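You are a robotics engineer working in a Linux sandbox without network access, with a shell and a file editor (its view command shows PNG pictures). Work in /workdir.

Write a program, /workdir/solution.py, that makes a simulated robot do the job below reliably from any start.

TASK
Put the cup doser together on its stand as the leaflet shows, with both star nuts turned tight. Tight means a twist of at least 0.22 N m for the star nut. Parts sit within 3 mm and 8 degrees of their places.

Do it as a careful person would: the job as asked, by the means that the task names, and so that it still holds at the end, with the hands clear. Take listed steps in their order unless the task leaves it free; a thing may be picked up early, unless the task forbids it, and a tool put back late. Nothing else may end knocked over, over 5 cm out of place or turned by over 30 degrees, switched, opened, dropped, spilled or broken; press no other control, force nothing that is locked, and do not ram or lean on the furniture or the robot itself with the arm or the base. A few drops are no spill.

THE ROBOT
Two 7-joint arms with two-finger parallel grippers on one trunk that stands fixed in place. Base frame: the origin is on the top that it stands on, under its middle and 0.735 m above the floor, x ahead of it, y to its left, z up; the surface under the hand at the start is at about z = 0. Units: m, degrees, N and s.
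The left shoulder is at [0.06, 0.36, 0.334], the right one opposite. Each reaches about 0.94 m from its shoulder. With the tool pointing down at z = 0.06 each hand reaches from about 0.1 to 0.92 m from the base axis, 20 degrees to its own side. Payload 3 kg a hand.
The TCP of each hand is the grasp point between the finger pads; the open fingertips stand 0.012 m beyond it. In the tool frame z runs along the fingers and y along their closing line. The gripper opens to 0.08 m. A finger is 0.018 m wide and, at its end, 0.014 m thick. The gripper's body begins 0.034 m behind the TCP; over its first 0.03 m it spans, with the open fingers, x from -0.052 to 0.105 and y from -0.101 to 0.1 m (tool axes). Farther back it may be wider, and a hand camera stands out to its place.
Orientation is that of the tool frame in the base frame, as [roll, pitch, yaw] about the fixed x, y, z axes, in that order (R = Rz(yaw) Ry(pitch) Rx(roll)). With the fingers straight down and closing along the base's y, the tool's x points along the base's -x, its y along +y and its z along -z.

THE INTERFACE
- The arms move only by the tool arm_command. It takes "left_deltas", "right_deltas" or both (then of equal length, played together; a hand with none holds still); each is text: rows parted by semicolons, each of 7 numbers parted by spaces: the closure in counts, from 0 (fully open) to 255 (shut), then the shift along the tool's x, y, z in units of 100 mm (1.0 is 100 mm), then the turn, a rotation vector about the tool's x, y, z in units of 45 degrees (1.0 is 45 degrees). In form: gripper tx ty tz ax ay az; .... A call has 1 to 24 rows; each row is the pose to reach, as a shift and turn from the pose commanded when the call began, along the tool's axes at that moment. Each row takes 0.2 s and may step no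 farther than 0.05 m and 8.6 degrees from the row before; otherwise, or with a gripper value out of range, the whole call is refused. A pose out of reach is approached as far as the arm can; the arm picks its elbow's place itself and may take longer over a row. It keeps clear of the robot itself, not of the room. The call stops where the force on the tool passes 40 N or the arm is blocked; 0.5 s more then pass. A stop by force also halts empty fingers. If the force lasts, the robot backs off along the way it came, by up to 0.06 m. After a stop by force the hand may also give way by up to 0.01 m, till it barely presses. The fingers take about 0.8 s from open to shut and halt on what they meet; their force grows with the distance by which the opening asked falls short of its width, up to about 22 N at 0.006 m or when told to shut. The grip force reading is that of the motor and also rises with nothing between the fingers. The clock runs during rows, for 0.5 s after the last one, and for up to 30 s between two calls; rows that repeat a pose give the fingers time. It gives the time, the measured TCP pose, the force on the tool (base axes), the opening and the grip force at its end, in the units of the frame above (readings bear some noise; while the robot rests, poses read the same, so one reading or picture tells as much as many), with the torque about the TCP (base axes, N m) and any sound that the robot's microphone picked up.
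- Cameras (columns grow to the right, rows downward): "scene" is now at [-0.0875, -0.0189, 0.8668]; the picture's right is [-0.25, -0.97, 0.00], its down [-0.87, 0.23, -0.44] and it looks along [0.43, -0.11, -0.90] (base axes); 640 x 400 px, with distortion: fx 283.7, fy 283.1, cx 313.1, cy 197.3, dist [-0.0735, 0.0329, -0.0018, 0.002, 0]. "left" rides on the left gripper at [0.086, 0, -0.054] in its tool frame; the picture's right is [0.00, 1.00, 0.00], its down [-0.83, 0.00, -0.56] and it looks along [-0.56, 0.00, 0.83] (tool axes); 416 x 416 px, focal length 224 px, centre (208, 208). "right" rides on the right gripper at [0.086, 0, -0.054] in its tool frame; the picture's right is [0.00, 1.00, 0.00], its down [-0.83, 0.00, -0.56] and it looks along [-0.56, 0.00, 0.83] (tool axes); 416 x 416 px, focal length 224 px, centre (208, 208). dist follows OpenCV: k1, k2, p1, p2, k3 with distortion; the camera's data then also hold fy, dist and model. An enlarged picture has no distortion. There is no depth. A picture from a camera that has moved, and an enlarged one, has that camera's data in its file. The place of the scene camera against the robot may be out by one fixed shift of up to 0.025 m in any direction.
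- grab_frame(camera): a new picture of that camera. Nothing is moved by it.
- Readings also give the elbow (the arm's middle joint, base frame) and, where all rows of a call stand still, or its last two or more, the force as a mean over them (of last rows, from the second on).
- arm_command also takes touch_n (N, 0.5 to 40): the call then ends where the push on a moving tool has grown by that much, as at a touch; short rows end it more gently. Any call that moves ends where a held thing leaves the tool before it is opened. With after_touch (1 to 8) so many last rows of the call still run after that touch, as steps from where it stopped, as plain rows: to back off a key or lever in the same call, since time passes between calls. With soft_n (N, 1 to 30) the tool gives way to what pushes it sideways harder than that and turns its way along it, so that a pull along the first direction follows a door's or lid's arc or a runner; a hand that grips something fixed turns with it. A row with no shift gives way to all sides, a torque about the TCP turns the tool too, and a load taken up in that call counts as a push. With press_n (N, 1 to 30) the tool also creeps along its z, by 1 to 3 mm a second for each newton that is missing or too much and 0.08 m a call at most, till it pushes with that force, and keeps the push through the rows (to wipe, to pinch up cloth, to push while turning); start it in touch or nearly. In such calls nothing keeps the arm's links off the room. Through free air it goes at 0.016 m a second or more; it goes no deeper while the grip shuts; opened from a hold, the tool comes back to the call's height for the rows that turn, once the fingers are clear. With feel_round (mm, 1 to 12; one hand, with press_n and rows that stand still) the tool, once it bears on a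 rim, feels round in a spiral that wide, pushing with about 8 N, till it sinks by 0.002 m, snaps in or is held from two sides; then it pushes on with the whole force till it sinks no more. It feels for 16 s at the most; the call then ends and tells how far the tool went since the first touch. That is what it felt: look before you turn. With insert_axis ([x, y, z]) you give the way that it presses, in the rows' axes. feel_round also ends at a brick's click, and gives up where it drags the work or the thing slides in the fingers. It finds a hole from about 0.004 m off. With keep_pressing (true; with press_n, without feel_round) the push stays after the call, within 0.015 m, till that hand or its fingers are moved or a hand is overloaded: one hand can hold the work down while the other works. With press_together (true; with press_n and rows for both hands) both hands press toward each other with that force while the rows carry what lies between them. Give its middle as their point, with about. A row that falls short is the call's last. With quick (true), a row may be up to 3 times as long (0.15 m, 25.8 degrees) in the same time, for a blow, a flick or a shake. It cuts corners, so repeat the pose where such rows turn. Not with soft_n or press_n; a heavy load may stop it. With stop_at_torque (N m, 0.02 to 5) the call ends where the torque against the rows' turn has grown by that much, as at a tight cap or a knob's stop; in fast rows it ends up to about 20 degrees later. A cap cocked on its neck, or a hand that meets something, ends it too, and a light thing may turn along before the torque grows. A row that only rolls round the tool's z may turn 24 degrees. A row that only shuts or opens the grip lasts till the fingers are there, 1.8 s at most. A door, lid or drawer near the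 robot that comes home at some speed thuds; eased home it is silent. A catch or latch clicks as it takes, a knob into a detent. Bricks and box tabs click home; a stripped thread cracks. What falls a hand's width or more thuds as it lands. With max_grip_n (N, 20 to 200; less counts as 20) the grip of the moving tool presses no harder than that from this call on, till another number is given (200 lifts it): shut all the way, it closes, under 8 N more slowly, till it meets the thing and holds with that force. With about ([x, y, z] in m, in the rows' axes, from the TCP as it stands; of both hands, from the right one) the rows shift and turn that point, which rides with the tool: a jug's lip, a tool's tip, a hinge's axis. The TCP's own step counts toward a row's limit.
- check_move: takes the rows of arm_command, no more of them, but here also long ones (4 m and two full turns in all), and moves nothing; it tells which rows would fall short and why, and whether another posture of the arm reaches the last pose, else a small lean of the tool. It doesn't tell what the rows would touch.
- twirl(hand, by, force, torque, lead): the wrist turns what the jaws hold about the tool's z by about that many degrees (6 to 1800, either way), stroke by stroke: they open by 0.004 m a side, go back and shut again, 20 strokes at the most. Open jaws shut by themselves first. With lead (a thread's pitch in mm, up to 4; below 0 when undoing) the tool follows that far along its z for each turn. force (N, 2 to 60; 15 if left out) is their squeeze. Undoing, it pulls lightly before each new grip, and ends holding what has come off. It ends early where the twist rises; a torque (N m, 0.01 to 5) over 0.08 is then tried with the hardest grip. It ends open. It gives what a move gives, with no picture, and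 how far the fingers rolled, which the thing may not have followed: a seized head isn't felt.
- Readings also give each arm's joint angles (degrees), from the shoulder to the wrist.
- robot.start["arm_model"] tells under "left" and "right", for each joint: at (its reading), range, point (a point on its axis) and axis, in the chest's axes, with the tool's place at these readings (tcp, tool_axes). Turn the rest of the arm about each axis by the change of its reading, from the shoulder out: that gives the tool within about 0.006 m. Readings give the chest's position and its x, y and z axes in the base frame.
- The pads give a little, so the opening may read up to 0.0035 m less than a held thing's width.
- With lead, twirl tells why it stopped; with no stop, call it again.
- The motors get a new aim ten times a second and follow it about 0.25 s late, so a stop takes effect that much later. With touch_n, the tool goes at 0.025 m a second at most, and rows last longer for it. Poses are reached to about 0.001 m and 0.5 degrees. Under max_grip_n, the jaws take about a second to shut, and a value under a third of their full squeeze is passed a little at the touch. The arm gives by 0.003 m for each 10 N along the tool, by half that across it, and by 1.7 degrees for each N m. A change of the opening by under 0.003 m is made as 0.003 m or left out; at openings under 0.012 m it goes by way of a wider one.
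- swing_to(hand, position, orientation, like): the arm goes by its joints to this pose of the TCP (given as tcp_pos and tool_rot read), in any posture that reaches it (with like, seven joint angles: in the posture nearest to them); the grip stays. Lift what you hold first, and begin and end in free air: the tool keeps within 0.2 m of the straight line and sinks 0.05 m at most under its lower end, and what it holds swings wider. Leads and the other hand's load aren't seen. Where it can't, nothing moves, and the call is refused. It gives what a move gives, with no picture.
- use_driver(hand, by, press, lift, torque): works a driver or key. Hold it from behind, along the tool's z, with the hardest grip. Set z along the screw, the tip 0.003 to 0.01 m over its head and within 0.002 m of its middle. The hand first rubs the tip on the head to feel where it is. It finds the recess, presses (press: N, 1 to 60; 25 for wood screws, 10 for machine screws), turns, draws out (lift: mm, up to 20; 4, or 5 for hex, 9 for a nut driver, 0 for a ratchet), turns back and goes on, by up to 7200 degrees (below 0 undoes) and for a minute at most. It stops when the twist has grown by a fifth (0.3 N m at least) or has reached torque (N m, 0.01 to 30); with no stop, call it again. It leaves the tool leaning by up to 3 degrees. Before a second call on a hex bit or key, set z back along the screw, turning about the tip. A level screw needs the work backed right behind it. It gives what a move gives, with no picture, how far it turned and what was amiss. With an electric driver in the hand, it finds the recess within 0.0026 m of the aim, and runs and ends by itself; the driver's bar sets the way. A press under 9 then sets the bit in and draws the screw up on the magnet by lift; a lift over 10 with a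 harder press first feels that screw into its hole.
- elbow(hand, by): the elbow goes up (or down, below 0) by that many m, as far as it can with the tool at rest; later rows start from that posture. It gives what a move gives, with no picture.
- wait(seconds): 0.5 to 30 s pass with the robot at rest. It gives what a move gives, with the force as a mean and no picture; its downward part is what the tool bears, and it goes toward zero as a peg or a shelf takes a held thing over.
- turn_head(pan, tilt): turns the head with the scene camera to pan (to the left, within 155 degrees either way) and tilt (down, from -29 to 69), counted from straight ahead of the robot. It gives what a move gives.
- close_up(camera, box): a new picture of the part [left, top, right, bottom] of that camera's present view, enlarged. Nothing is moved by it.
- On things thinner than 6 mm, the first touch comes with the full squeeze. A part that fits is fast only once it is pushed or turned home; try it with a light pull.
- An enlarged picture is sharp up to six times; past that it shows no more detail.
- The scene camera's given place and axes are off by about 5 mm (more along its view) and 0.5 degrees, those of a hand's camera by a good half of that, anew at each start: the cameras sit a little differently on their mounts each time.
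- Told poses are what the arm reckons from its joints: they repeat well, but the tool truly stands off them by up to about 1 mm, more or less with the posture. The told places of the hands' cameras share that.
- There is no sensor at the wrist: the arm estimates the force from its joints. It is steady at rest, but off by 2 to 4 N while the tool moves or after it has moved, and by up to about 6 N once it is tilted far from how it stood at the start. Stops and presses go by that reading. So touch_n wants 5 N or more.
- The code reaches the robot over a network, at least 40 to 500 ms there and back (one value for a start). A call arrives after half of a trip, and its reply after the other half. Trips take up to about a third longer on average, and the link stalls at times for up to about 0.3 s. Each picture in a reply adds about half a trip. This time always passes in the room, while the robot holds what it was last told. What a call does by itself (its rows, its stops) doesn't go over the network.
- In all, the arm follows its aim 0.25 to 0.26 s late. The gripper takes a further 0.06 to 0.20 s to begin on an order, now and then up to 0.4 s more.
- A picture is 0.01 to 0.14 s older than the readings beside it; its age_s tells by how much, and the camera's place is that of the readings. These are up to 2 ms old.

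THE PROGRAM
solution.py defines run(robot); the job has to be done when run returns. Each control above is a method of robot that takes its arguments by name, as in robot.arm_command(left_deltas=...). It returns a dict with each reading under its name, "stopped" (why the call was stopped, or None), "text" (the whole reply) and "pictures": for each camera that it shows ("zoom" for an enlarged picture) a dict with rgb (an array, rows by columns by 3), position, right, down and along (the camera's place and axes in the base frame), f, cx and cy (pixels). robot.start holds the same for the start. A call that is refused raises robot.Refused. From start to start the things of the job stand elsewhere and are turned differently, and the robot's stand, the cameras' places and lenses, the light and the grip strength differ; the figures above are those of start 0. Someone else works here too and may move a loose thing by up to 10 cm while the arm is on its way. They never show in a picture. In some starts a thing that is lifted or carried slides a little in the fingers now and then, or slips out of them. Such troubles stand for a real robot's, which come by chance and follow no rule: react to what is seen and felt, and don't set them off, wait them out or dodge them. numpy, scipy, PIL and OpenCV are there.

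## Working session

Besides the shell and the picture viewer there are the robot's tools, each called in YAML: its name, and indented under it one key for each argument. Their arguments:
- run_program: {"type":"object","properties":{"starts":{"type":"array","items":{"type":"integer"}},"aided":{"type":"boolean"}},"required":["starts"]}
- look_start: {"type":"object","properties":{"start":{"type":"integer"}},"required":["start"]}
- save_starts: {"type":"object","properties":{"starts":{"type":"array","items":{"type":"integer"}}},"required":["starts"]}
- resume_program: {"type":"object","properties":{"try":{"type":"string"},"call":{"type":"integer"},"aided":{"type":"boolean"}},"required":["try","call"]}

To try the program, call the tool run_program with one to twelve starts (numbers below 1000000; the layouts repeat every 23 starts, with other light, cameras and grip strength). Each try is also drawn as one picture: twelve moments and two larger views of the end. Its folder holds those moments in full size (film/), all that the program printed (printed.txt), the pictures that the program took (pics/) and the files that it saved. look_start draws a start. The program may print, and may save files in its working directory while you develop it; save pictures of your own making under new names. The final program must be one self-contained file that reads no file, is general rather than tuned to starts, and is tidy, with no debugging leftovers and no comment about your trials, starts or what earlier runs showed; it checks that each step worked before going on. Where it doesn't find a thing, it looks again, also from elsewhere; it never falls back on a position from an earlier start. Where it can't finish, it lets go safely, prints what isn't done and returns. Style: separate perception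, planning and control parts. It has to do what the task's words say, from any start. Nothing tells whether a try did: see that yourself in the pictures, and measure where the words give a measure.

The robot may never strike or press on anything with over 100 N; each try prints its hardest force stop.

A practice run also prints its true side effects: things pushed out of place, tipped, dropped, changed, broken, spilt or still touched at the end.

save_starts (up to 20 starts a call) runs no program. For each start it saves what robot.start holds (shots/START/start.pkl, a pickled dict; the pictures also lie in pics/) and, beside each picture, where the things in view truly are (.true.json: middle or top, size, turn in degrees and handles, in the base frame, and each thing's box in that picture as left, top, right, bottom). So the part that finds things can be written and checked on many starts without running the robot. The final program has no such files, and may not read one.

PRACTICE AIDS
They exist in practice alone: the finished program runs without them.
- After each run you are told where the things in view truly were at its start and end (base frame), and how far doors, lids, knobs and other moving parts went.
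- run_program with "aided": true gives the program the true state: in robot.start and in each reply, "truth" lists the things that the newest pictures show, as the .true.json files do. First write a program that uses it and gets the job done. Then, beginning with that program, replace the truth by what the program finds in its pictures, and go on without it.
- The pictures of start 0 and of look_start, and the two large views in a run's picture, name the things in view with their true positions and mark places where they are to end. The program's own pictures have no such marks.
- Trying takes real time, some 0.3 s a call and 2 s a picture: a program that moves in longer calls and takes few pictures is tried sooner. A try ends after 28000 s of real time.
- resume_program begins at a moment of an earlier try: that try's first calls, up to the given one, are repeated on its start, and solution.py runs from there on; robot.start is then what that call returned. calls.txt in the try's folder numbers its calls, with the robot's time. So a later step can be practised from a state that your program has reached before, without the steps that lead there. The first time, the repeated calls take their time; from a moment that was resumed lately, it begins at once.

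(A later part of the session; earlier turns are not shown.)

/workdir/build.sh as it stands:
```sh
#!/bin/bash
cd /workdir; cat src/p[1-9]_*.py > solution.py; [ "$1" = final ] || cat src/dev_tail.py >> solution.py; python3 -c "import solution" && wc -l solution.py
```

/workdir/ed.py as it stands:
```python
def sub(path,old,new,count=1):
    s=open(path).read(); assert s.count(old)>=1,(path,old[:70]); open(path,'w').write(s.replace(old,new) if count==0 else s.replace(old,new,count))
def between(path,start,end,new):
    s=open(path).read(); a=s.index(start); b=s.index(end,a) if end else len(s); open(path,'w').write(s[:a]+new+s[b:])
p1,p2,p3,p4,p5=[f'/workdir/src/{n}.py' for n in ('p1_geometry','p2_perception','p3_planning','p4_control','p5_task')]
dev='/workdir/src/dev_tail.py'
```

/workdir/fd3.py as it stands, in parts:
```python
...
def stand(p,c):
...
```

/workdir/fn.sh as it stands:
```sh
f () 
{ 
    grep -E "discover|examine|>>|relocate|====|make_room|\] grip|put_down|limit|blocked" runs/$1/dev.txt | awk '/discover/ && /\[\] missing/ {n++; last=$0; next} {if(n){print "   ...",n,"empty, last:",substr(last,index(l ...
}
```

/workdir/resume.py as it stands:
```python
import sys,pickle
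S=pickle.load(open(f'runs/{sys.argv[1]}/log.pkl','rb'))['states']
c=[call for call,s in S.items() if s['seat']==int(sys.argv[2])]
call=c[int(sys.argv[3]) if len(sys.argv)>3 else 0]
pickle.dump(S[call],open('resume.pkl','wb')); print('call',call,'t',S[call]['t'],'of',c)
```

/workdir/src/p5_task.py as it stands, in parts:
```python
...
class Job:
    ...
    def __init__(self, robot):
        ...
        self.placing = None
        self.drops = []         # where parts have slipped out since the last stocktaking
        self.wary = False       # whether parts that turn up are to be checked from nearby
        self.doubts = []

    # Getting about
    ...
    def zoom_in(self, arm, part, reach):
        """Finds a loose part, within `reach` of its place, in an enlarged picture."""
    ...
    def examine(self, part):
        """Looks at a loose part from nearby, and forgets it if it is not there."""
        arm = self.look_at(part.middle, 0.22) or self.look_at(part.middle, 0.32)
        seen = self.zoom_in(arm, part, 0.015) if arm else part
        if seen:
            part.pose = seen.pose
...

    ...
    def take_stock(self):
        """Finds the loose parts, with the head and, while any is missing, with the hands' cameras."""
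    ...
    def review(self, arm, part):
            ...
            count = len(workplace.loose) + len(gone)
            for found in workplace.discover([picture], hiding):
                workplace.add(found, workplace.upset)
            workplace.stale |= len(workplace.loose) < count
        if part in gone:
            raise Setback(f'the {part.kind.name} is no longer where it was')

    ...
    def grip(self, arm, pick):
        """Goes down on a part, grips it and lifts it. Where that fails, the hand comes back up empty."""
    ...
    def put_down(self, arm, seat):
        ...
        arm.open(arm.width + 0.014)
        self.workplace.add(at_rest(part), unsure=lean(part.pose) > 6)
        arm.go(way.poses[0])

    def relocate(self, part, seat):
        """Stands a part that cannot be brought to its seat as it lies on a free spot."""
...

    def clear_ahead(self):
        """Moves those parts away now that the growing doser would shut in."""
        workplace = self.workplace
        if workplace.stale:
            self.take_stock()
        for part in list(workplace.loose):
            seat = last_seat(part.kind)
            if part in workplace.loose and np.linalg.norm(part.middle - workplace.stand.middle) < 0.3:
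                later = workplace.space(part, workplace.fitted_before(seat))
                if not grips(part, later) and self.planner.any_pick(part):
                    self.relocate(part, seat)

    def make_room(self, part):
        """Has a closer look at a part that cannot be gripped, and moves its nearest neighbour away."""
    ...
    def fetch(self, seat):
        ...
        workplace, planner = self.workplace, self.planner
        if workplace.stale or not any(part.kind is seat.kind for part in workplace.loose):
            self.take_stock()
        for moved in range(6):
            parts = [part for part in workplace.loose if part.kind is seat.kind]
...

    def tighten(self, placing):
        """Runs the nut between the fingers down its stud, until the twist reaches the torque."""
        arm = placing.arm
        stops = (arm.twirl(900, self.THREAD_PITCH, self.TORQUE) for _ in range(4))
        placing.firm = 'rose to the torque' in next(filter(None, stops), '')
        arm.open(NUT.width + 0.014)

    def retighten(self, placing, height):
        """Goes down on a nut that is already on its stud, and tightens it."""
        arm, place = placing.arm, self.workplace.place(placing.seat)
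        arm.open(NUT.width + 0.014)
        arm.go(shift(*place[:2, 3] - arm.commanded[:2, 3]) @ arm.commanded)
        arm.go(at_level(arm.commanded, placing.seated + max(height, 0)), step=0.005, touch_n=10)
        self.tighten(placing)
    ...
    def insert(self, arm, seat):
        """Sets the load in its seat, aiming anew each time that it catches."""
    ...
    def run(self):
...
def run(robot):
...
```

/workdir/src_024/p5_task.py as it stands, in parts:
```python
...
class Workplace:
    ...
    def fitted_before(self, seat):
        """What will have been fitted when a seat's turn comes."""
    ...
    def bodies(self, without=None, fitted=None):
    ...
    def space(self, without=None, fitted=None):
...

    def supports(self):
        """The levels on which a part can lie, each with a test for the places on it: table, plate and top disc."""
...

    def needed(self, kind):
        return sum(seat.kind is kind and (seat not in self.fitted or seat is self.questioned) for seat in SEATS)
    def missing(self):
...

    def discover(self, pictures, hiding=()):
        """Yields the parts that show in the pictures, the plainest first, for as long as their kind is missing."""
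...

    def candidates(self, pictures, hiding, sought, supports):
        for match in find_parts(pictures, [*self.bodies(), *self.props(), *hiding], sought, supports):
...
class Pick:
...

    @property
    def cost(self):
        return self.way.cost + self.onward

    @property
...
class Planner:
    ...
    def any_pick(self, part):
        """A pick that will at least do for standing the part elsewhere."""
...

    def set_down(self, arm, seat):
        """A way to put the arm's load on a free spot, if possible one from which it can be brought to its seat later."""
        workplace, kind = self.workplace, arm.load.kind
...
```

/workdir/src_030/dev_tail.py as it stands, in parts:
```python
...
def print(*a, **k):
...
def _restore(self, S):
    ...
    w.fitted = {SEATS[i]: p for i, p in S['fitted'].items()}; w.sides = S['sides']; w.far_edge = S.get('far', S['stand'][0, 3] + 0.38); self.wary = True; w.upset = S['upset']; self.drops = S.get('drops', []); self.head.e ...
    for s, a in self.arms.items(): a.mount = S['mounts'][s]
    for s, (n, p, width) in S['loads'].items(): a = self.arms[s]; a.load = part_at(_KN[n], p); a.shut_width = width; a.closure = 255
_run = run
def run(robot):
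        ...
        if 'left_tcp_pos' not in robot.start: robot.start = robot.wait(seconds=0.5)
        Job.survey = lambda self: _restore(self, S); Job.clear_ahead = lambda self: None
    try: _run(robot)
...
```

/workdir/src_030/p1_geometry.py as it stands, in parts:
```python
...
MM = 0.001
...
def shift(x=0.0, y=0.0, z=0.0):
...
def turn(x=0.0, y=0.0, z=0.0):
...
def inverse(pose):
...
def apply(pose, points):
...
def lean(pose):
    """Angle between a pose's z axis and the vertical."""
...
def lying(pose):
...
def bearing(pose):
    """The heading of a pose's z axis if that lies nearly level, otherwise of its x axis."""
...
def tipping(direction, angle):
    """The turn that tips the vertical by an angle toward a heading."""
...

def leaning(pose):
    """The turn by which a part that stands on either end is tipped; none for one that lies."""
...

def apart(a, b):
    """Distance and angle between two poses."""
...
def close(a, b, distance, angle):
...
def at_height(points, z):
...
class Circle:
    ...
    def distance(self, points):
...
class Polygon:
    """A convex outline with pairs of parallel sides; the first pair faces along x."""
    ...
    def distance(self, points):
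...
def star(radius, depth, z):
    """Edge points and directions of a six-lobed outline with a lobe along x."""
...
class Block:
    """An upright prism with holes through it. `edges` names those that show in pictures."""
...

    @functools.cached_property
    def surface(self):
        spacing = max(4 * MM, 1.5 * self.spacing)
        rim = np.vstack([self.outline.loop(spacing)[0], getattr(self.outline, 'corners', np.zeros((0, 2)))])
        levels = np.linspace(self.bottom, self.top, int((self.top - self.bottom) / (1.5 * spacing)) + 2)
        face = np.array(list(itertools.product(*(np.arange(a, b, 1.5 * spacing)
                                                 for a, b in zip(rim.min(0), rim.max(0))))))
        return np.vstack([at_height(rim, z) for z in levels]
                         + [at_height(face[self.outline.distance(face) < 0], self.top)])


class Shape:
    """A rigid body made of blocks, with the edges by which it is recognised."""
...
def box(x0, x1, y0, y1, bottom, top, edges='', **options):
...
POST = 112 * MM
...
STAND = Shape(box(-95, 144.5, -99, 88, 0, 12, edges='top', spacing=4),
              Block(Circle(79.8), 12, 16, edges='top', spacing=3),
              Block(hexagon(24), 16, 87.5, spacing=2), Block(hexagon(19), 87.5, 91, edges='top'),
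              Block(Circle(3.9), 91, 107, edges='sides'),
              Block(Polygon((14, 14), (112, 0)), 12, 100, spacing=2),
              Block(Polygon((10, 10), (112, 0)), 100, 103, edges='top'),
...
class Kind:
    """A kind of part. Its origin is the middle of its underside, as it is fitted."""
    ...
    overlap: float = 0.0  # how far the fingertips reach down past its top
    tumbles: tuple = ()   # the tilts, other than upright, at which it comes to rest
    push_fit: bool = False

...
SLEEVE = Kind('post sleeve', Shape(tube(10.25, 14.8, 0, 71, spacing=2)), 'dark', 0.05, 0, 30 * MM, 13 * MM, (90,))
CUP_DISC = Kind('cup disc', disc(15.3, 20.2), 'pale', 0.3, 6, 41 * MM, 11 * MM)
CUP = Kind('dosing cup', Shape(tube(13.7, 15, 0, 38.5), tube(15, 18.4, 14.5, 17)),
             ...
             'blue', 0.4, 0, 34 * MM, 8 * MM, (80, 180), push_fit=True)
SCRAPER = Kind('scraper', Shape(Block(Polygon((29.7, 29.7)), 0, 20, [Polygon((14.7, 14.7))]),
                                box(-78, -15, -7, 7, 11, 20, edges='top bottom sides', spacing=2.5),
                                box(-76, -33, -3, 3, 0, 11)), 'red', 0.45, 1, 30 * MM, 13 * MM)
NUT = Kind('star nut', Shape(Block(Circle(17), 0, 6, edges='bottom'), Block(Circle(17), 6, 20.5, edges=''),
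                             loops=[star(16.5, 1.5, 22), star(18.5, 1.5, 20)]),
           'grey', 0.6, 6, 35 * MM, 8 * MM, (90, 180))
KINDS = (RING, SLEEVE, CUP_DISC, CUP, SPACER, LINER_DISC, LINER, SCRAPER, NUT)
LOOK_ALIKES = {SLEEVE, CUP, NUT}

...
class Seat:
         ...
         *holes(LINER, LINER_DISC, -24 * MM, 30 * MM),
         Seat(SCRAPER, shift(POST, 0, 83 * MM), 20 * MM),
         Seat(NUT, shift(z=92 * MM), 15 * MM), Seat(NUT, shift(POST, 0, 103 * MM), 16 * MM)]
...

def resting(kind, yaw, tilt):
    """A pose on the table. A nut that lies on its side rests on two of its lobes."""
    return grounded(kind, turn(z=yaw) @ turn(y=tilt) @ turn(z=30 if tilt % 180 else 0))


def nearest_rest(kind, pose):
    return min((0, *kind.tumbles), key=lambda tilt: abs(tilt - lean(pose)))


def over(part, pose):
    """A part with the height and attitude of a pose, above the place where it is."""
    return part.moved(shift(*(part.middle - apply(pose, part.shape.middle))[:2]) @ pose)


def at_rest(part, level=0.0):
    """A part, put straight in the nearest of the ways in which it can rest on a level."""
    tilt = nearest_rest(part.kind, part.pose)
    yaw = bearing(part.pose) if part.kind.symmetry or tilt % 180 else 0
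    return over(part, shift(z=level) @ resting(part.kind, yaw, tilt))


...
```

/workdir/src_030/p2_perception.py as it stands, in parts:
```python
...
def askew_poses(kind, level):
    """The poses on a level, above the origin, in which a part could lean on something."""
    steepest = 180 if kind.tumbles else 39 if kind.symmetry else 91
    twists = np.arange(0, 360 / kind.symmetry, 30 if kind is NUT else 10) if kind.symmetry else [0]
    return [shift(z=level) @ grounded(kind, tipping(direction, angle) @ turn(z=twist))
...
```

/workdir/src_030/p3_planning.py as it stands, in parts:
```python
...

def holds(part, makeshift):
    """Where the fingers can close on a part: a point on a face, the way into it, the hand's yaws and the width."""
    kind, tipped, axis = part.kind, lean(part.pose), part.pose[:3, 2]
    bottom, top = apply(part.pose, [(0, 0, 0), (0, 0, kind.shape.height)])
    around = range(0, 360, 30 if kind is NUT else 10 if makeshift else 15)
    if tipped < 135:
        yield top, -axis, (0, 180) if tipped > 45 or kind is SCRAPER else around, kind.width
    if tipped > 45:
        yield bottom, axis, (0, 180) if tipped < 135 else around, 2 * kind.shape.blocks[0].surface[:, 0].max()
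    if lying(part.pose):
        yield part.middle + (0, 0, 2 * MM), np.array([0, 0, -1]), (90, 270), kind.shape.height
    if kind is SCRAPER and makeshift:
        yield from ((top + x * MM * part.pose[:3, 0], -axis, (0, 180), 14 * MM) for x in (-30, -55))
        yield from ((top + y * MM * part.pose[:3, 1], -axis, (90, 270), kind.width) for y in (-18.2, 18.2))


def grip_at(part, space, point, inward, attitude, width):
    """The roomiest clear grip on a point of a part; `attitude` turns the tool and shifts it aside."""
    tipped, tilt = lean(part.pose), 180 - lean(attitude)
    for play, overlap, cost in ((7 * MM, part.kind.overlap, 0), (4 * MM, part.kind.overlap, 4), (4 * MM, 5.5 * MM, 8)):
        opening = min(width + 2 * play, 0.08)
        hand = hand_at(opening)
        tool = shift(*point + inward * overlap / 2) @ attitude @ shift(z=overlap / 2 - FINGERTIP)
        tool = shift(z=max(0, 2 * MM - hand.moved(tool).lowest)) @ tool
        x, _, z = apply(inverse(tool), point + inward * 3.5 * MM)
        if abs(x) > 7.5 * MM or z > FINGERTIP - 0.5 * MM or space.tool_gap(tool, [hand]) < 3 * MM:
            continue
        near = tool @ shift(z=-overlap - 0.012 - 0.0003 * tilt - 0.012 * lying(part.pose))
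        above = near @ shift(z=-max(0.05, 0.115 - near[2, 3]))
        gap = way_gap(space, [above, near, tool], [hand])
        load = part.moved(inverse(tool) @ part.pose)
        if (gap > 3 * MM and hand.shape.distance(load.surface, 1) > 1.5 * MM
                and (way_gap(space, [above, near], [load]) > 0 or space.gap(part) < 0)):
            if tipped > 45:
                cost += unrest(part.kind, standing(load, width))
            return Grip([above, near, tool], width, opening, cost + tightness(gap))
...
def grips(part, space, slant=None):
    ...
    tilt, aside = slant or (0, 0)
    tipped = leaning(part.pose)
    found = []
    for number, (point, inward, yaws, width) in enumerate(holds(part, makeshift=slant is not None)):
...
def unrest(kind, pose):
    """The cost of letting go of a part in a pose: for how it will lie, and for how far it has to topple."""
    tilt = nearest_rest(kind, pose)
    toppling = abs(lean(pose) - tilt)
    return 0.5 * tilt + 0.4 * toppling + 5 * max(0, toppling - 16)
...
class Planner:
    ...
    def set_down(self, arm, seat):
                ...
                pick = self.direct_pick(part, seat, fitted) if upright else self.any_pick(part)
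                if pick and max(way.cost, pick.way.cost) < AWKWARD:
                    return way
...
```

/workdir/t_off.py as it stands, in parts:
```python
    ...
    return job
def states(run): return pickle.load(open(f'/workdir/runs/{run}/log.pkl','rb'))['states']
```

View /workdir/v.png

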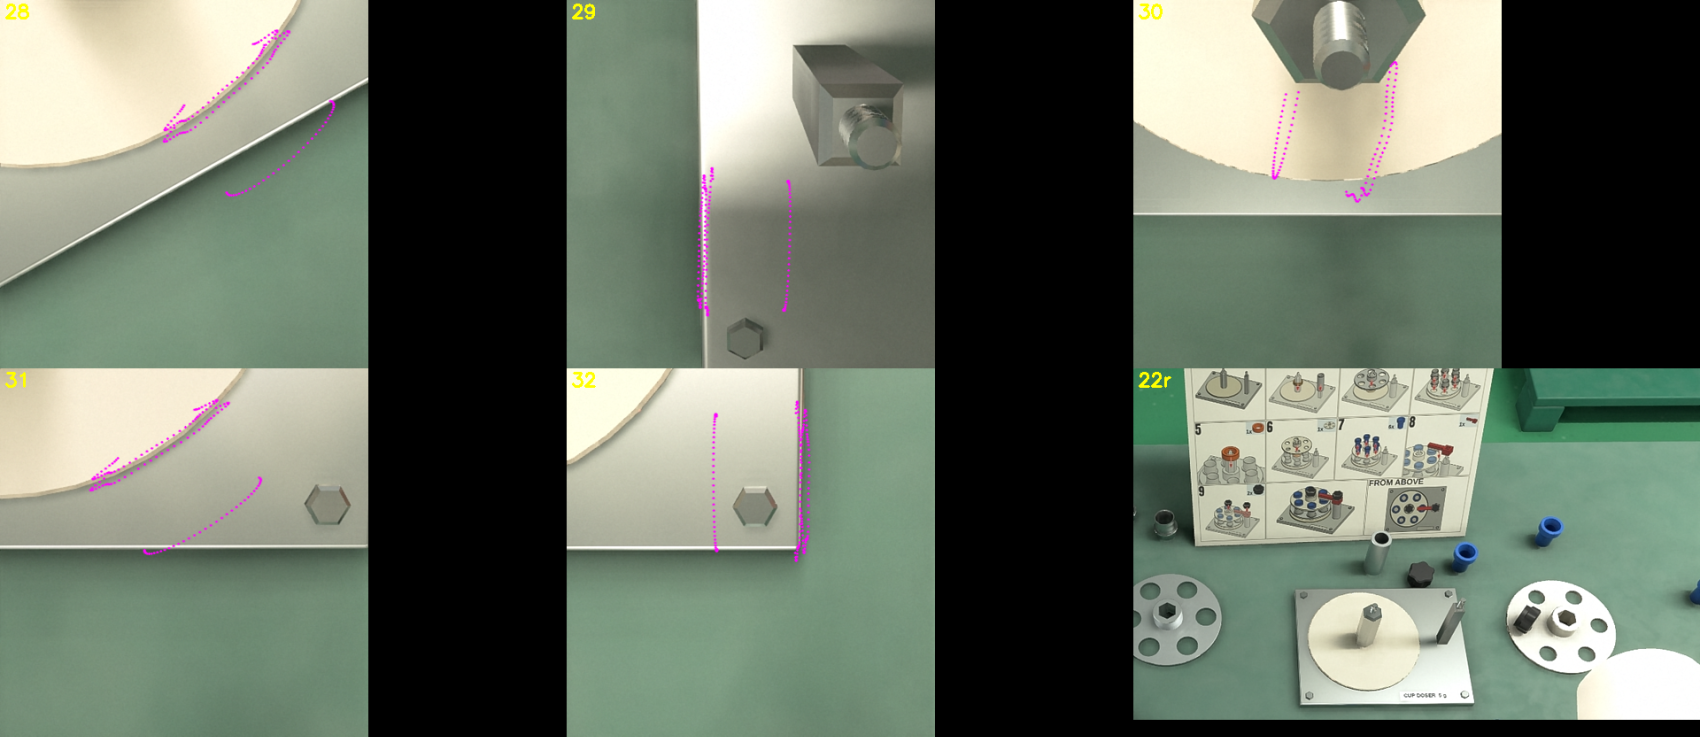

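```bash
cd /workdir; cat > t8.py <<'EOF'
"""statistics of logged nut sightings"""
import sys,pickle,glob,os
exec(open('t_log.py').read().split("if __name__=='__main__'")[0])
rows=[]
for d in sorted(glob.glob('runs/02[3-9]_start*')+glob.glob('runs/03*_start*')):
    if not os.path.exists(d+'/log.pkl'): continue
    L=load(d[5:]); seen=set()
    for f in L['fits']:
        if f['name']=='star nut' and f['caller']=='sight' and f['support']>0.38 and f['pic'] not in seen:
            seen.add(f['pic']); pic=pic_of(L,f['pic']); b=part_at(NUT,f['pose'])
            sil=pic.silhouette(b)
            if not sil.any(): continue
            v=pic.smooth.max(2)
            gaps=cv2.distanceTransform(np.uint8(~sil),cv2.DIST_L2,3)*pic.pixel_size(b.middle); ar=(gaps>1.5*MM)&(gaps<7*MM)
            rows.append((d[5:],f['pic'],round(lean(b.pose)),f['support'],pic.colour_share(b,'dark'),pic.contrast(b,'dark'),pic.colour_share(b,'grey'),pic.contrast(b,'grey'),np.median(v[sil])/np.median(v[ar]),np.quantile(v[sil],0.15)/np.median(v[ar]),*b.middle))
pickle.dump(rows,open('/tmp/nuts.pkl','wb'))
EOF
time python3 t8.py; python3 - <<'EOF'
import pickle,numpy as np
np.set_printoptions(precision=2,suppress=True,linewidth=200)
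R=pickle.load(open('/tmp/nuts.pkl','rb'))
up=np.array([r[3:10] for r in R if r[2]<45]); print(len(up)); print(np.quantile(up,[0,0.01,0.03,0.1,0.5,0.9,0.97,0.99,1],axis=0))
for r in sorted([r for r in R if r[2]<45],key=lambda r:r[4])[:10]: print(r[:3],np.array(r[3:]))
print()
seen={}
for r in R:
    if r[2]>=45:
        k=(r[0],round(r[10]*50),round(r[11]*50))
        seen[k]=seen.get(k,0)+1
        if seen[k]<=1: print(r[:3],np.array(r[3:]))
EOF
```

```text
Traceback (most recent call last):
  File "/workdir/t8.py", line 8, in <module>
    for f in L['fits']:
             ~^^^^^^^^
TypeError: list indices must be integers or slices, not str

real	0m5.980s
user	0m5.259s
sys	0m0.575s
Traceback (most recent call last):
  File "<stdin>", line 3, in <module>
FileNotFoundError: [Errno 2] No such file or directory: '/tmp/nuts.pkl'
```

```bash
cd /workdir; sed -i 's/^    L=load(d\[5:\]); seen=set()/    L=pickle.load(open(d+"\/log.pkl","rb")); seen=set()\n    if not isinstance(L,dict): continue/' t8.py; time python3 t8.py; cat > /tmp/s.py <<'EOF'
import pickle,numpy as np
np.set_printoptions(precision=2,suppress=True,linewidth=200)
R=pickle.load(open('/tmp/nuts.pkl','rb'))
up=np.array([r[3:10] for r in R if r[2]<45]); print(len(up)); print(np.quantile(up,[0,0.01,0.03,0.1,0.5,0.9,0.97,0.99,1],axis=0))
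for r in sorted([r for r in R if r[2]<45],key=lambda r:r[4])[:10]: print(r[:3],np.array(r[3:]))
print()
seen={}
for r in R:
    if r[2]>=45:
        k=(r[0],round(r[10]*50),round(r[11]*50))
        seen[k]=seen.get(k,0)+1
        if seen[k]<=1: print(r[:3],np.array(r[3:]))
EOF
python3 /tmp/s.py
```

```text
369
[[ 0.39  0.07 -0.24  0.9   0.01  0.2   0.13]
 [ 0.43  0.14 -0.15  0.93  0.16  0.29  0.17]
 [ 0.47  0.23 -0.05  0.95  0.35  0.32  0.18]
 [ 0.57  0.31  0.07  0.97  0.58  0.39  0.21]
 [ 0.71  0.93  0.58  0.99  0.75  0.55  0.33]
 [ 0.81  1.    0.86  1.    0.93  0.77  0.52]
 [ 0.84  1.    0.93  1.    0.96  1.01  0.57]
 [ 0.86  1.    0.95  1.    0.97  1.26  0.69]
 [ 0.87  1.    0.96  1.    0.97  1.45  0.97]]
('024_start4', 43, 0) [ 0.85  0.07 -0.16  0.99  0.75  0.75  0.67  0.25 -0.01  0.01]
('030_start230', 36, 0) [ 0.85  0.11 -0.16  1.    0.62  0.97  0.89  0.5  -0.29  0.01]
('023_start1', 106, 0) [ 0.73  0.12 -0.07  0.99  0.79  0.82  0.72  0.54 -0.18  0.01]
('024_start4', 78, 0) [ 0.76  0.13 -0.09  0.98  0.76  0.75  0.67  0.25 -0.01  0.01]
('029_start112', 157, 0) [ 0.84  0.15 -0.24  1.    0.6   1.24  0.97  0.32 -0.02  0.01]
('029_start109', 93, 0) [ 0.71  0.17  0.01  0.99  0.81  0.89  0.49  0.23 -0.11  0.01]
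('025_start17', 86, 0) [ 0.77  0.17  0.07  0.99  0.87  0.86  0.53  0.23 -0.11  0.01]
('029_start104', 72, 0) [ 0.63  0.19  0.01  1.    0.79  0.98  0.5   0.3  -0.    0.01]
('029_start108', 31, 0) [ 0.71  0.21 -0.03  0.99  0.74  0.71  0.47  0.2  -0.03  0.01]
('027_start18', 106, 0) [ 0.71  0.21 -0.14  0.99  0.63  0.94  0.47  0.39 -0.19  0.01]

('030_start230', 29, 90) [ 0.41  0.   -0.01  0.19 -0.01  1.13  1.04  0.43 -0.32  0.03]
('030_start230', 31, 90) [ 0.42  0.   -0.02  0.89  0.39  0.97  0.9   0.34 -0.12  0.03]
('030_start230', 32, 90) [ 0.46  0.   -0.    0.93  0.47  1.3   1.03  0.3  -0.12  0.03]
('030_start230', 115, 90) [ 0.39  0.   -0.2   1.    0.32  1.11  1.04  0.4  -0.32  0.03]
('030_start230', 126, 90) [ 0.42  0.07  0.01  0.07 -0.29  0.9   0.76 -0.04  0.05  0.02]
('030_start236', 169, 180) [0.67 0.98 0.78 1.   0.79 0.51 0.46 0.09 0.02 0.01]
('030_start239', 124, 90) [ 0.57  0.06 -0.17  0.41 -0.33  1.39  0.97  0.39 -0.12  0.03]
('030_start239', 126, 180) [ 0.91  0.18  0.12  0.94 -0.06  0.71  0.35  0.4  -0.3   0.02]
('030_start239', 129, 90) [ 0.43  0.   -0.06  0.97  0.09  1.09  0.96  0.35 -0.25  0.09]
('030_start239', 154, 90) [ 0.42  0.   -0.25  0.87  0.09  1.24  1.06  0.35 -0.25  0.09]
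('030_start239', 155, 90) [ 0.39  0.06 -0.17  0.73 -0.    1.19  0.68  0.34 -0.24  0.09]
('030_start239', 160, 90) [ 0.38  0.08 -0.08  0.97  0.01  0.79  0.73  0.39 -0.28  0.03]
('030_start239', 171, 90) [ 0.42  0.12  0.06  0.91  0.25  0.95  0.75  0.37 -0.1   0.03]
real	0m17.912s
user	0m16.761s
sys	0m0.910s
```

```bash
cd /workdir; python3 - <<'EOF'
import glob,re
for d in sorted(glob.glob('runs/029_start*')+glob.glob('runs/030_start*')):
    out=[]
    for l in open(d+'/dev.txt'):
        if 'screw_on seated' in l: out.append('| S'+l.split('seated ')[1].split()[0])
        m=re.search(r'call twirl .*stopped: (\w+ ?\w*).*?\[([-\d.]+), ([-\d.]+), ([-\d.]+)\].*rolled\': ([\d.]+)',l)
        if m: out.append('%.1f(%s%d)'%(float(m.group(4))*1000,{'None ':'','the twist':'T','the force':'F'}.get(m.group(1),m.group(1)),float(m.group(5))))
    print(d[5:],' '.join(out))
EOF
python3 - <<'EOF'
import pickle
L=pickle.load(open('/workdir/runs/030_start239/log.pkl','rb'))
for i in (867,868,869): print(L['calls'][i][0],L['calls'][i][2]['text'][:420].replace('\n',' / '))
EOF
```

```text
029_start103 | S116.6 120.7(900) 117.6(900) 117.7(T113) | S126.8 133.0(900) 130.5(900) 129.9(T258)
029_start104 | S117.0 119.1(900) 115.1(900) 113.6(T105) | S127.2 130.4(900) 126.4(900) 126.1(T114)
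029_start105 | S116.4 120.0(900) 115.8(900) 116.1(T112) | S126.2 129.8(900) 126.9(900) 127.0(T113)
029_start106 | S119.7 124.1(900) 122.4(900) 122.1(T113) | S126.3 132.3(900) 128.9(900) 127.1(T221)
029_start107 | S115.9 120.1(900) 119.0(900) 118.1(T128) | S128.3 133.7(890) 129.7(900) 129.1(T134)
029_start108 | S115.6 119.7(900) 118.1(900) 118.3(T145) | S126.8 132.4(900) 130.3(900) 130.6(T113)
029_start109 | S115.9 120.2(900) 118.2(900) 117.8(T111) | S127.0 131.8(900) 129.6(900) 130.3(T155)
029_start110 | S115.6 121.0(900) 119.6(900) 119.4(T119) | S126.4 133.2(900) 132.1(900) 131.9(T131)
029_start111 | S115.8 120.2(900) 117.7(900) 117.3(T113) | S126.1 133.6(900) 132.5(900) 132.3(T130)
029_start112 | S116.4 120.0(900) 115.3(900) 114.4(T182) | S126.2 131.4(900) 128.7(900) 128.4(T134)
029_start113 | S115.8 119.4(900) 116.0(900) 115.5(T119) | S126.0 132.5(900) 130.9(900) 131.7(T155)
029_start45 | S115.5 120.9(900) 118.6(900) 118.7(T113) | S126.8 131.6(900) 129.3(900) 129.2(T119)
030_start230 
030_start231 | S116.2 118.9(900) 115.5(900) 115.9(T113) | S126.5 131.8(900) 129.1(900) 129.6(T110)
030_start232 
030_start233 | S115.9 118.5(900) 114.8(900) 113.9(T125) | S126.8 131.0(900) 126.6(900) 125.1(T156)
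030_start234 | S116.9 119.3(900) 115.9(900) 115.0(T157) | S127.0 131.4(900) 128.6(900) 126.5(T233)
030_start235 
030_start236 | S116.3 118.1(900) 114.8(900) 114.7(T113)
030_start237 | S115.4 121.1(900) 118.8(900) 119.1(T144) | S126.2 129.9(900) 126.8(900) 126.4(T133)
030_start238 | S115.6 119.8(900) 116.5(900) 116.2(T119) | S126.6 131.5(900) 128.3(900) 128.0(T158)
030_start239 | S116.6 119.3(900) 114.1(900) 114.0(F0) 115.6(T114) | S127.2 131.8(900) 129.8(900) 129.5(T95)
030_start240 | S115.8 119.1(900) 116.8(900) 116.0(T111) | S126.3 131.6(900) 128.1(900) 127.9(T106)
030_start251 | S115.8 119.8(900) 117.5(900) 117.9(T170) | S126.3 132.2(900) 130.7(900) 130.4(T130)
twirl t: 1447.5 / left_tcp_pos: [0.0591, 0.9488, 0.4485] / left_tool_rot: [-179.9, -0.2, -89.8] / left_ft_force: [-0.6, 0.1, -1.2] / left_mean force: [-0.65, 0.07, -1.01] / left_wrist_torque: [-0.13, 0.03, -0.03] / left_width: 0.048 / left_gripper_force: 0.1 / left_joint angles: [-86.1, 4.9, -4.2, 95.2, 0.4, 80.1, -0.2] / left_elbow: [0.0611, 0.469, 0.642] / right_tcp_pos: [0.3899, -0.1902, 0.1193] / right_tool_rot: [-179.6, -0.3, 73.8] / right_f
twirl t: 1513.4 / left_tcp_pos: [0.0591, 0.9488, 0.4485] / left_tool_rot: [-179.9, -0.2, -89.8] / left_ft_force: [-0.9, -0.9, -3.0] / left_mean force: [-0.89, -0.86, -2.94] / left_wrist_torque: [-0.06, -0.04, -0.03] / left_width: 0.048 / left_gripper_force: 0.1 / left_joint angles: [-86.0, 4.9, -4.3, 95.2, 0.4, 80.1, -0.2] / left_elbow: [0.0611, 0.469, 0.642] / right_tcp_pos: [0.391, -0.19, 0.1141] / right_tool_rot: [-179.5, -0.9, 75.1] / right_f
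twirl t: 1520.2 / left_tcp_pos: [0.0591, 0.9488, 0.4485] / left_tool_rot: [-179.9, -0.2, -89.8] / left_ft_force: [-1.3, -0.6, -2.2] / left_wrist_torque: [-0.05, -0.07, 0.03] / left_width: 0.048 / left_gripper_force: 0.1 / left_joint angles: [-86.0, 4.9, -4.3, 95.2, 0.4, 80.1, -0.2] / left_elbow: [0.0611, 0.469, 0.642] / right_tcp_pos: [0.387, -0.1893, 0.114] / right_tool_rot: [179.6, -0.9, 165.6] / right_ft_force: [2.3, -0.5, -0.6] / right_wrist_
```

```bash
cd /workdir; cat > /tmp/e.py <<'EOF'
import sys; sys.path.insert(0,'/workdir')
from ed import *
# geometry
between(p1,'def leaning(pose):','def apart(a, b):','')
sub(p1,"""        return np.vstack([at_height(rim, z) for z in levels]
                         + [at_height(face[self.outline.distance(face) < 0], self.top)])
""","""        solid = np.all([self.outline.distance(face) < 0] + [hole.distance(face) > 0 for hole in self.holes], axis=0)
        return np.vstack([at_height(rim, z) for z in levels] + [at_height(face[solid], self.top)])
""")
sub(p1,"""    tumbles: tuple = ()   # the tilts, other than upright, at which it comes to rest
""","""    tumbles: tuple = ()   # the tilts about y, other than upright, at which it comes to rest
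    twist: float = 0.0    # the turn about z at which it rests on its side
""")
between(p1,"SCRAPER = Kind(","KINDS = (",'''SCRAPER = Kind('scraper', Shape(Block(Polygon((29.7, 29.7)), 0, 20, [Polygon((14.7, 14.7))]),
                                box(-7, 7, -78, -15, 11, 20, edges='top bottom sides', spacing=2.5),
                                box(-3, 3, -76, -33, 0, 11)),
               'red', 0.45, 1, 30 * MM, 13 * MM, (90, -90, 180), twist=7)
NUT = Kind('star nut', Shape(Block(Circle(17), 0, 6, edges='bottom'), Block(Circle(17), 6, 20.5, edges=''),
                             loops=[star(16.5, 1.5, 22), star(18.5, 1.5, 20)]),
           'grey', 0.6, 6, 35 * MM, 8 * MM, (90, 180), twist=30)
''')
sub(p1,"LOOK_ALIKES = {SLEEVE, CUP, NUT}","DISCS = {CUP_DISC, LINER_DISC}\nLOOK_ALIKES = {SLEEVE, CUP, NUT}")
sub(p1,"Seat(SCRAPER, shift(POST, 0, 83 * MM), 20 * MM)","Seat(SCRAPER, shift(POST, 0, 83 * MM) @ turn(z=-90), 20 * MM)")
between(p1,"def resting(kind, yaw, tilt):","def over(part, pose):",'''def resting(kind, yaw, tilt):
    """A part's pose on the table."""
    return grounded(kind, turn(z=yaw) @ turn(y=tilt) @ turn(z=kind.twist * np.sin(np.radians(tilt))))


def nearest_rest(kind, pose):
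    """The tilt at which a part would come to rest."""
    return min((0, *kind.tumbles), key=lambda tilt: (abs(abs(tilt) - lean(pose)), tilt * pose[2, 0]))


def leaning(part):
    """The turn by which a part is tipped from standing squarely on a face; none for one that lies on a round side."""
    if lying(part.pose) and part.kind is not SCRAPER:
        return np.eye(4)
    axis = part.pose[:3, 0 if lying(part.pose) else 2]
    x, y, z = axis * np.sign(axis[2])
    return tipping(*np.degrees([np.arctan2(y, x), np.arctan2(np.hypot(x, y), z)]))


''')
sub(p1,"""    yaw = bearing(part.pose) if part.kind.symmetry or tilt % 180 else 0
""","""    yaw = bearing(part.pose) - bearing(turn(y=tilt)) if part.kind.symmetry or tilt % 180 else 0
""")
# perception
sub(p2,"""    @property
    def outlined(self):
        return self.shown > 0.3 and self.support > 0.72 - 0.3 * self.shown
""",'''    @functools.cached_property
    def outlined(self):
        """Whether the edges show. A nut that has fallen over has so few that it also has to show as a patch."""
        if self.shown <= 0.3 or self.support <= 0.72 - 0.3 * self.shown:
            return False
        if self.body.kind is not NUT or lean(self.body.pose) < 45:
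            return True
        colours = ['dark'] if lying(self.body.pose) else ['dark', 'grey']
        return any(self.picture.contrast(self.body, colour) > 0.25 for colour in colours)
''')
sub(p2,"    steepest = 180 if kind.tumbles else 39 if kind.symmetry else 91\n","    steepest = 39 if kind is SCRAPER or kind in DISCS else 180 if kind.tumbles else 91\n")
between(p2,"    def supports(self):","    def needed(self, kind):",'''    def supports(self, without=None):
        """The levels on which a part can lie, each with a test for the places on it: table, stand and discs."""
        def test_for(body, block):
            return lambda place, slack: block.outline.distance(apply(inverse(body.pose), [place]))[0] < slack

        tops = [(self.stand, block) for block in STAND.blocks[:2]]
        tops += [(body, body.shape.blocks[0]) for body in self.bodies(without) if body.kind in DISCS]
        return [(0.0, self.on_table)] + [(body.pose[2, 3] + block.top, test_for(body, block)) for body, block in tops]

''')
between(p2,"    def discover(self, pictures, hiding=()):","    def candidates(",'''    def discover_upright(self, pictures, hiding):
        """Yields the parts that stand on the table, the plainest first, for as long as their kind is missing."""
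        kinds = set(self.missing())
        if kinds & LOOK_ALIKES:
            kinds.update(filter(self.needed, LOOK_ALIKES))
        return self.candidates(pictures, hiding, [(kind, 0) for kind in KINDS if kind in kinds], self.supports()[:1])

    def discover(self, pictures, hiding=()):
        """Yields the missing parts that show in the pictures, after an upset also those that have fallen."""
        yield from self.discover_upright(pictures, hiding)
        if self.upset:
            sought = [(kind, tilt) for kind in self.missing() for tilt in (0, *kind.tumbles)]
            yield from self.candidates(pictures, hiding, sought, self.supports())

''')
# planning
between(p3,"def holds(part, makeshift):","def grip_at(",'''def holds(part, makeshift):
    """Where the fingers can close on a part: a point on a face, the way into it, the hand's yaws and the width."""
    kind, tipped, axis = part.kind, lean(part.pose), part.pose[:3, 2]
    bottom, top = apply(part.pose, [(0, 0, 0), (0, 0, kind.shape.height)])
    radius = kind.shape.blocks[0].surface[:, 0].max()
    around = range(0, 360, 30 if kind is NUT else 10 if makeshift else 15)
    if kind is SCRAPER:
        yield from scraper_holds(part, radius, makeshift)
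    else:
        if tipped < 135:
            yield top, -axis, (0, 180) if tipped > 45 else around, kind.width
        if tipped > 45:
            yield bottom, axis, (0, 180) if tipped < 135 else around, 2 * radius
    if lying(part.pose):
        # Lengthwise it is taken by the top of its rims, so that no finger gets into its bore.
        yield (bottom + top) / 2 + (0, 0, radius), np.array([0, 0, -1]), (90, 270), kind.shape.height


def scraper_holds(part, radius, makeshift):
    """The scraper is fitted by the sides of its hub, and rolled upright by the faces of it that its arm leaves free."""
    bottom, (across, along, axis) = part.pose[:3, 3], part.pose[:3, :3].T
    if lying(part.pose):
        up = across * np.sign(across[2])
        yield bottom + 5 * MM * axis + radius * up, -up, (0, 180), SCRAPER.width
        return
    face, inward = (bottom + SCRAPER.shape.height * axis, -axis) if axis[2] > 0 else (bottom, axis)
    if axis[2] > 0:
        yield face, inward, (90, 270), SCRAPER.width
    if axis[2] > 0 and makeshift:
        yield from ((face + y * MM * along, inward, (90, 270), 14 * MM) for y in (-30, -55))
    if makeshift:
        yield from ((face + x * MM * across, inward, (0, 180), SCRAPER.width) for x in (-13.6, 13.6))


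''')
sub(p3,"    tipped = leaning(part.pose)\n","    tipped = leaning(part)\n")
sub(p3,"    tilt = nearest_rest(kind, pose)\n    toppling","    tilt = abs(nearest_rest(kind, pose))\n    toppling")
sub(p3,"""    def set_down(self, arm, seat):
""",'''    def in_the_way(self, part):
        """Whether a loose part lies on the stand or on a disc, or would be shut in by the growing doser."""
        workplace = self.workplace
        if any(holds_place(part.middle, 0) for _, holds_place in workplace.supports(part)[1:]):
            return True
        return (np.linalg.norm(part.middle - workplace.stand.middle) < 0.3
                and not grips(part, workplace.space(part, workplace.fitted_before(last_seat(part.kind)))))

    def set_down(self, arm, seat):
''')
# job
sub(p5,"""        self.doubts = []
""","""        self.cleared = set()    # loose parts that need not or cannot be moved out of the way
        self.doubts = []
""")
sub(p5,'''        """Looks at a loose part from nearby, and forgets it if it is not there."""
''','''        """Looks at a loose part from nearby, and forgets it unless it is seen there."""
''')
sub(p5,"        seen = self.zoom_in(arm, part, 0.015) if arm else part\n","        seen = arm and self.zoom_in(arm, part, 0.015)\n")
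sub(p5,"""            for found in workplace.discover([picture], hiding):
                workplace.add(found, workplace.upset)
            workplace.stale |= len(workplace.loose) < count
""","""            for found in workplace.discover_upright([picture], hiding):
                workplace.add(found, workplace.upset)
            if len(workplace.loose) < count:
                workplace.stale = True
                self.drops.append(gone[0].middle[:2])
""")
sub(p5,"        self.drops = []         # where parts have slipped out since the last stocktaking","        self.drops = []         # where parts have got lost since the last stocktaking")
sub(p5,"""        self.workplace.add(at_rest(part), unsure=lean(part.pose) > 6)
""","""        self.workplace.add(at_rest(part), unsure=lean(part.pose) > 6)
        self.workplace.upset |= lean(part.pose) > 6
        self.cleared.add(self.workplace.loose[-1])
""")
between(p5,"    def clear_ahead(self):","    def make_room(",'''    def clear_ahead(self):
        """Brings the stock up to date, and moves those parts away that would get in the way."""
        workplace = self.workplace
        if workplace.stale:
            self.take_stock()
        for part in [part for part in workplace.loose if part not in self.cleared]:
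            if part in workplace.loose and self.planner.in_the_way(part) and self.planner.any_pick(part):
                self.relocate(part, last_seat(part.kind))
            self.cleared.add(part)

''')
sub(p5,"""        if workplace.stale or not any(part.kind is seat.kind for part in workplace.loose):
            self.take_stock()
""","""        workplace.stale |= not any(part.kind is seat.kind for part in workplace.loose)
        self.clear_ahead()
""")
between(p5,"    def tighten(self, placing):","    def retighten(",'''    def tighten(self, placing):
        """Runs the nut between the fingers down its stud, until the twist reaches the torque."""
        arm = placing.arm
        for _ in range(6):
            if stop := arm.twirl(600, self.THREAD_PITCH, self.TORQUE):
                placing.firm = 'rose to the torque' in stop
                break
            # The fingertips must stay above the scraper, which they sweep over.
            if arm.height < placing.seated + 1.5 * MM:
                arm.rise_to(placing.seated + 2 * MM)
        arm.open(NUT.width + 0.014)

''')
# dev
sub(dev,"Job.survey = lambda self: _restore(self, S); Job.clear_ahead = lambda self: None","Job.survey = lambda self: _restore(self, S)")
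sub(dev,"    for s, a in self.arms.items(): a.mount = S['mounts'][s]\n","    for s, a in self.arms.items(): a.mount = S['mounts'][s]\n    self.cleared.update(w.loose)\n")
EOF
python3 /tmp/e.py && ./build.sh && python3 chk.py; awk 'length>120' src/p*.py; grep -n "placing.firm" src/p5_task.py
```

```text
2591 solution.py
393:        placing.firm = arm.height < placing.seated + 1 * MM
414:        placing.firm = arm.height < on_rim + 2 * MM
429:                placing.firm = 'rose to the torque' in stop
495:            height, fast = self.inspect(placing), placing.firm or kind is not NUT
500:            trusted = placing.firm and (repairs or not (kind.push_fit or kind is NUT))
```

```bash
cd /workdir; cat > /tmp/e.py <<'EOF'
import sys; sys.path.insert(0,'/workdir')
from ed import *
sub(p5,"        self.workplace.upset |= lean(part.pose) > 6\n","")
sub(p5,"""            if stop := arm.twirl(600, self.THREAD_PITCH, self.TORQUE):
                placing.firm = 'rose to the torque' in stop
                break
""","""            stop = arm.twirl(600, self.THREAD_PITCH, self.TORQUE) or ''
            placing.firm = 'rose to the torque' in stop
            if stop:
                break
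""")
s=open('/workdir/t_off.py').read()
s=s.replace("def states(run): return pickle.load(open(f'/workdir/runs/{run}/log.pkl','rb'))['states']","""def states(run):
    SS=pickle.load(open(f'/workdir/runs/{run}/log.pkl','rb'))['states']
    if int(run[:3])<=30:
        for S in SS.values():
            R=turn(z=-90); S['loose']=[(n,p@R if n=='scraper' else p) for n,p in S['loose']]
            if 17 in S['fitted']: S['fitted'][17]=S['fitted'][17]@R
    return SS""")
open('/workdir/t_off.py','w').write(s)
open('/workdir/resume.py','w').write('''exec(open('/workdir/t_off.py').read())
S=states(sys.argv[1])
c=[call for call,s in S.items() if s['seat']==int(sys.argv[2])]
call=c[int(sys.argv[3]) if len(sys.argv)>3 else 0]
if len(sys.argv)>4: exec(sys.argv[4],dict(S=S[call]))
pickle.dump(S[call],open('resume.pkl','wb')); print('call',call,'t',S[call]['t'],'of',c,'stale',S[call]['stale'],[(n,p[:2,3].round(2).tolist()) for n,p in S[call]['loose']])
''')
EOF
python3 /tmp/e.py; cat > t9.py <<'EOF'
"""offline: can a fallen part be stood up again? usage: RUN SEAT KINDNAME n"""
exec(open('t_off.py').read())
SS=states(sys.argv[1]); S=next(s for s in SS.values() if s['seat']==int(sys.argv[2])); seat=SEATS[int(sys.argv[2])]; kind=seat.kind
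rng=np.random.default_rng(int(sys.argv[4]) if len(sys.argv)>4 else 0)
for trial in range(int(sys.argv[3])):
    job=job_from(S); w=job.workplace; pl=job.planner
    w.loose.remove(next(p for p in w.loose if p.kind is kind))
    while True:
        tilt=rng.choice(kind.tumbles); part=part_at(kind,shift(rng.uniform(0.15,0.6),w.stand.pose[1,3]+rng.uniform(-0.4,0.4))@resting(kind,rng.uniform(0,360),tilt))
        if w.space().gap(part)>0.002 and not any(t(part.middle,0) for _,t in w.supports()[1:]): break
    assert close(at_rest(part).pose,part.pose,1e-4,0.6) or not kind.symmetry,(at_rest(part).pose,part.pose)
    w.loose.append(part); out=[f'{tilt} {part.middle[:2].round(2)} gap {w.space(part).gap(part,0.05):.3f}']; t=time.time()
    for step in range(5):
        if pl.direct_pick(part,seat): out.append('OK'); break
        pick=pl.any_pick(part)
        if not pick: out.append('NO GRIP'); break
        arm=job.arms[pick.way.side]; arm.load=part.moved(pick.held); job.link.readings[arm.side+'_width']=pick.grip.width; set_joints(job,arm.side,pick.way.posture); w.loose.remove(part)
        way=pl.set_down(arm,seat)
        if not way: out.append('NO SPOT'); break
        left=arm.load.moved(way.poses[-1]@arm.load.pose); part=at_rest(left); w.loose.append(part); arm.load=None; set_joints(job,arm.side,PARKED)
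        out.append(f'-> pick {180-lean(pick.grip.poses[-1]):.0f} w{pick.grip.width*1000:.0f} c{pick.cost:.0f} put {180-lean(way.poses[-1]):.0f} c{way.cost:.0f} lean {lean(left.pose):.0f}')
    print(*out,round(time.time()-t),flush=True)
EOF
timeout 560 python3 t9.py 030_start235 17 14
```

```text
180 [ 0.27 -0.29] gap 0.050 -> pick 30 w30 c58 put 60 c5 lean 90 -> pick 52 w30 c34 put 26 c3 lean 12 OK 66
-90 [0.5  0.47] gap 0.050 -> pick 68 w30 c31 put 13 c4 lean 9 OK 2
180 [0.37 0.44] gap 0.050 -> pick 30 w30 c61 put 60 c3 lean 90 -> pick 68 w30 c33 put 13 c5 lean 9 OK 69
180 [0.22 0.43] gap 0.050 -> pick 30 w30 c62 put 60 c3 lean 90 -> pick 68 w30 c33 put 13 c6 lean 9 OK 67
90 [0.33 0.47] gap 0.050 -> pick 68 w30 c30 put 13 c4 lean 9 OK 2
-90 [0.47 0.28] gap 0.023 -> pick 7 w20 c50 put 1 c3 lean 90 -> pick 68 w30 c31 put 13 c4 lean 9 OK 71
180 [0.21 0.32] gap 0.012 -> pick 10 w30 c80 put 68 c6 lean 102 -> pick 68 w30 c30 put 13 c4 lean 9 OK 67
-90 [0.35 0.4 ] gap 0.050 -> pick 17 w20 c53 put 0 c3 lean 90 -> pick 68 w30 c30 put 13 c4 lean 9 OK 78
-90 [0.26 0.18] gap 0.003 -> pick 42 w30 c46 put 30 c4 lean 18 OK 1
-90 [ 0.48 -0.11] gap 0.043 -> pick 7 w20 c50 put 0 c2 lean 90 -> pick 68 w30 c33 put 13 c3 lean 9 OK 73
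```

```bash
cd /workdir; python3 - <<'EOF'
from ed import *
sub(p3,"                if pick and max(way.cost, pick.way.cost) < AWKWARD:","                if pick and max(way.cost, pick.way.cost / (1 if upright else 2)) < AWKWARD:")
EOF
./build.sh; python3 chk.py; . ./fn.sh; f 030_start235 | sed -n '/==== 17/,$p' | head -12;  python3 resume.py 030_start235 17 1
```

```text
2591 solution.py
[1121] fit_part ==== 17 scraper t=2207.7
[1128] grip left scraper [0.525, 0.316] cost 21.6 tilt 0
[1133] >> Trying again: the scraper slipped out of the fingers.
[1133] fit_part ==== 17 scraper t=2227.0
   ... 30 empty, last: missing ['scraper'] cpu 0
[1272] >> ASKEW 230 scraper [0.544, 0.294] lean 48 z 0.016
[1272] examine scraper [0.544, 0.294] lean 48 t=2470.3
[1282] >> Trying again: no scraper was found.
[1282] fit_part ==== 17 scraper t=2511.9
   ... 28 empty, last: missing ['scraper'] cpu 0
[1422] >> ASKEW 252 scraper [0.543, 0.294] lean 49 z 0.017
[1422] examine scraper [0.543, 0.294] lean 49 t=2761.3
call 1133 t 2227.0 of [1121, 1133, 1282] stale True [('star nut', [0.26, 0.27]), ('star nut', [0.19, 0.16])]
```

resume_program:
  try: "030_start235"
  call: 1133

```text
start 235: the program ran to its end; ended at 2894 s after 186 calls; force stops 0; side effects: none; picture: runs/031_start235/film.png
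truly, at the start (base frame, m): thrust ring middle [0.271, 0.395, 0.005], turned 13.0 degrees; cup disc middle [0.401, 0.336, 0.013], turned -82.0 degrees; dose spacer middle [0.114, -0.179, 0.007], turned 89.0 degrees; liner disc middle [0.441, -0.192, 0.013], turned 9.0 degrees; dosing cup middle [0.237, 0.088, 0.019], turned -105.0 degrees; cup liner middle [0.305, -0.251, 0.02], turned 125.0 degrees; cup liner middle [0.138, 0.04, 0.02], turned -3.0 degrees; dosing cup middle [0.464, 0.627, 0.019], turned -125.0 degrees; cup liner middle [0.291, -0.314, 0.02], turned 149.0 degrees; cup liner middle [0.182, -0.075, 0.02], turned 144.0 degrees; dosing cup middle [0.481, 0.5, 0.019], turned 86.0 degrees; cup liner middle [0.541, -0.409, 0.02], turned 21.0 degrees; dosing cup middle [0.285, 0.469, 0.019], turned -140.0 degrees; cup liner middle [0.605, -0.326, 0.02], turned -35.0 degrees; post sleeve middle [0.521, 0.063, 0.036], turned 100.0 degrees; leaf scraper middle [0.534, 0.196, 0.01], turned -68.0 degrees
truly, at the end (base frame, m): thrust ring middle [0.39, 0.11, 0.021], turned 148.0 degrees; cup disc middle [0.39, 0.11, 0.039], turned -89.0 degrees; liner disc middle [0.39, 0.11, 0.079], turned 30.0 degrees; dosing cup middle [0.391, 0.054, 0.037], turned -172.0 degrees; cup liner middle [0.438, 0.083, 0.063], turned -112.0 degrees; dosing cup middle [0.344, 0.082, 0.037], turned -137.0 degrees; cup liner middle [0.343, 0.082, 0.062], turned -163.0 degrees; dosing cup middle [0.438, 0.083, 0.037], turned 69.0 degrees; cup liner middle [0.438, 0.138, 0.062], turned 164.0 degrees; cup liner middle [0.391, 0.055, 0.062], turned -173.0 degrees; dosing cup middle [0.342, 0.137, 0.037], turned 174.0 degrees; cup liner middle [0.343, 0.137, 0.062], turned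 116.0 degrees; dosing cup middle [0.438, 0.138, 0.037], turned 128.0 degrees; cup liner middle [0.39, 0.165, 0.062], turned 28.0 degrees; post sleeve middle [0.39, -0.002, 0.048], turned 76.0 degrees; leaf scraper middle [0.391, 0.029, 0.093], turned -92.0 degrees
[180] >> The cup doser is assembled. 1 [186] END real 2156 cpu 64
```

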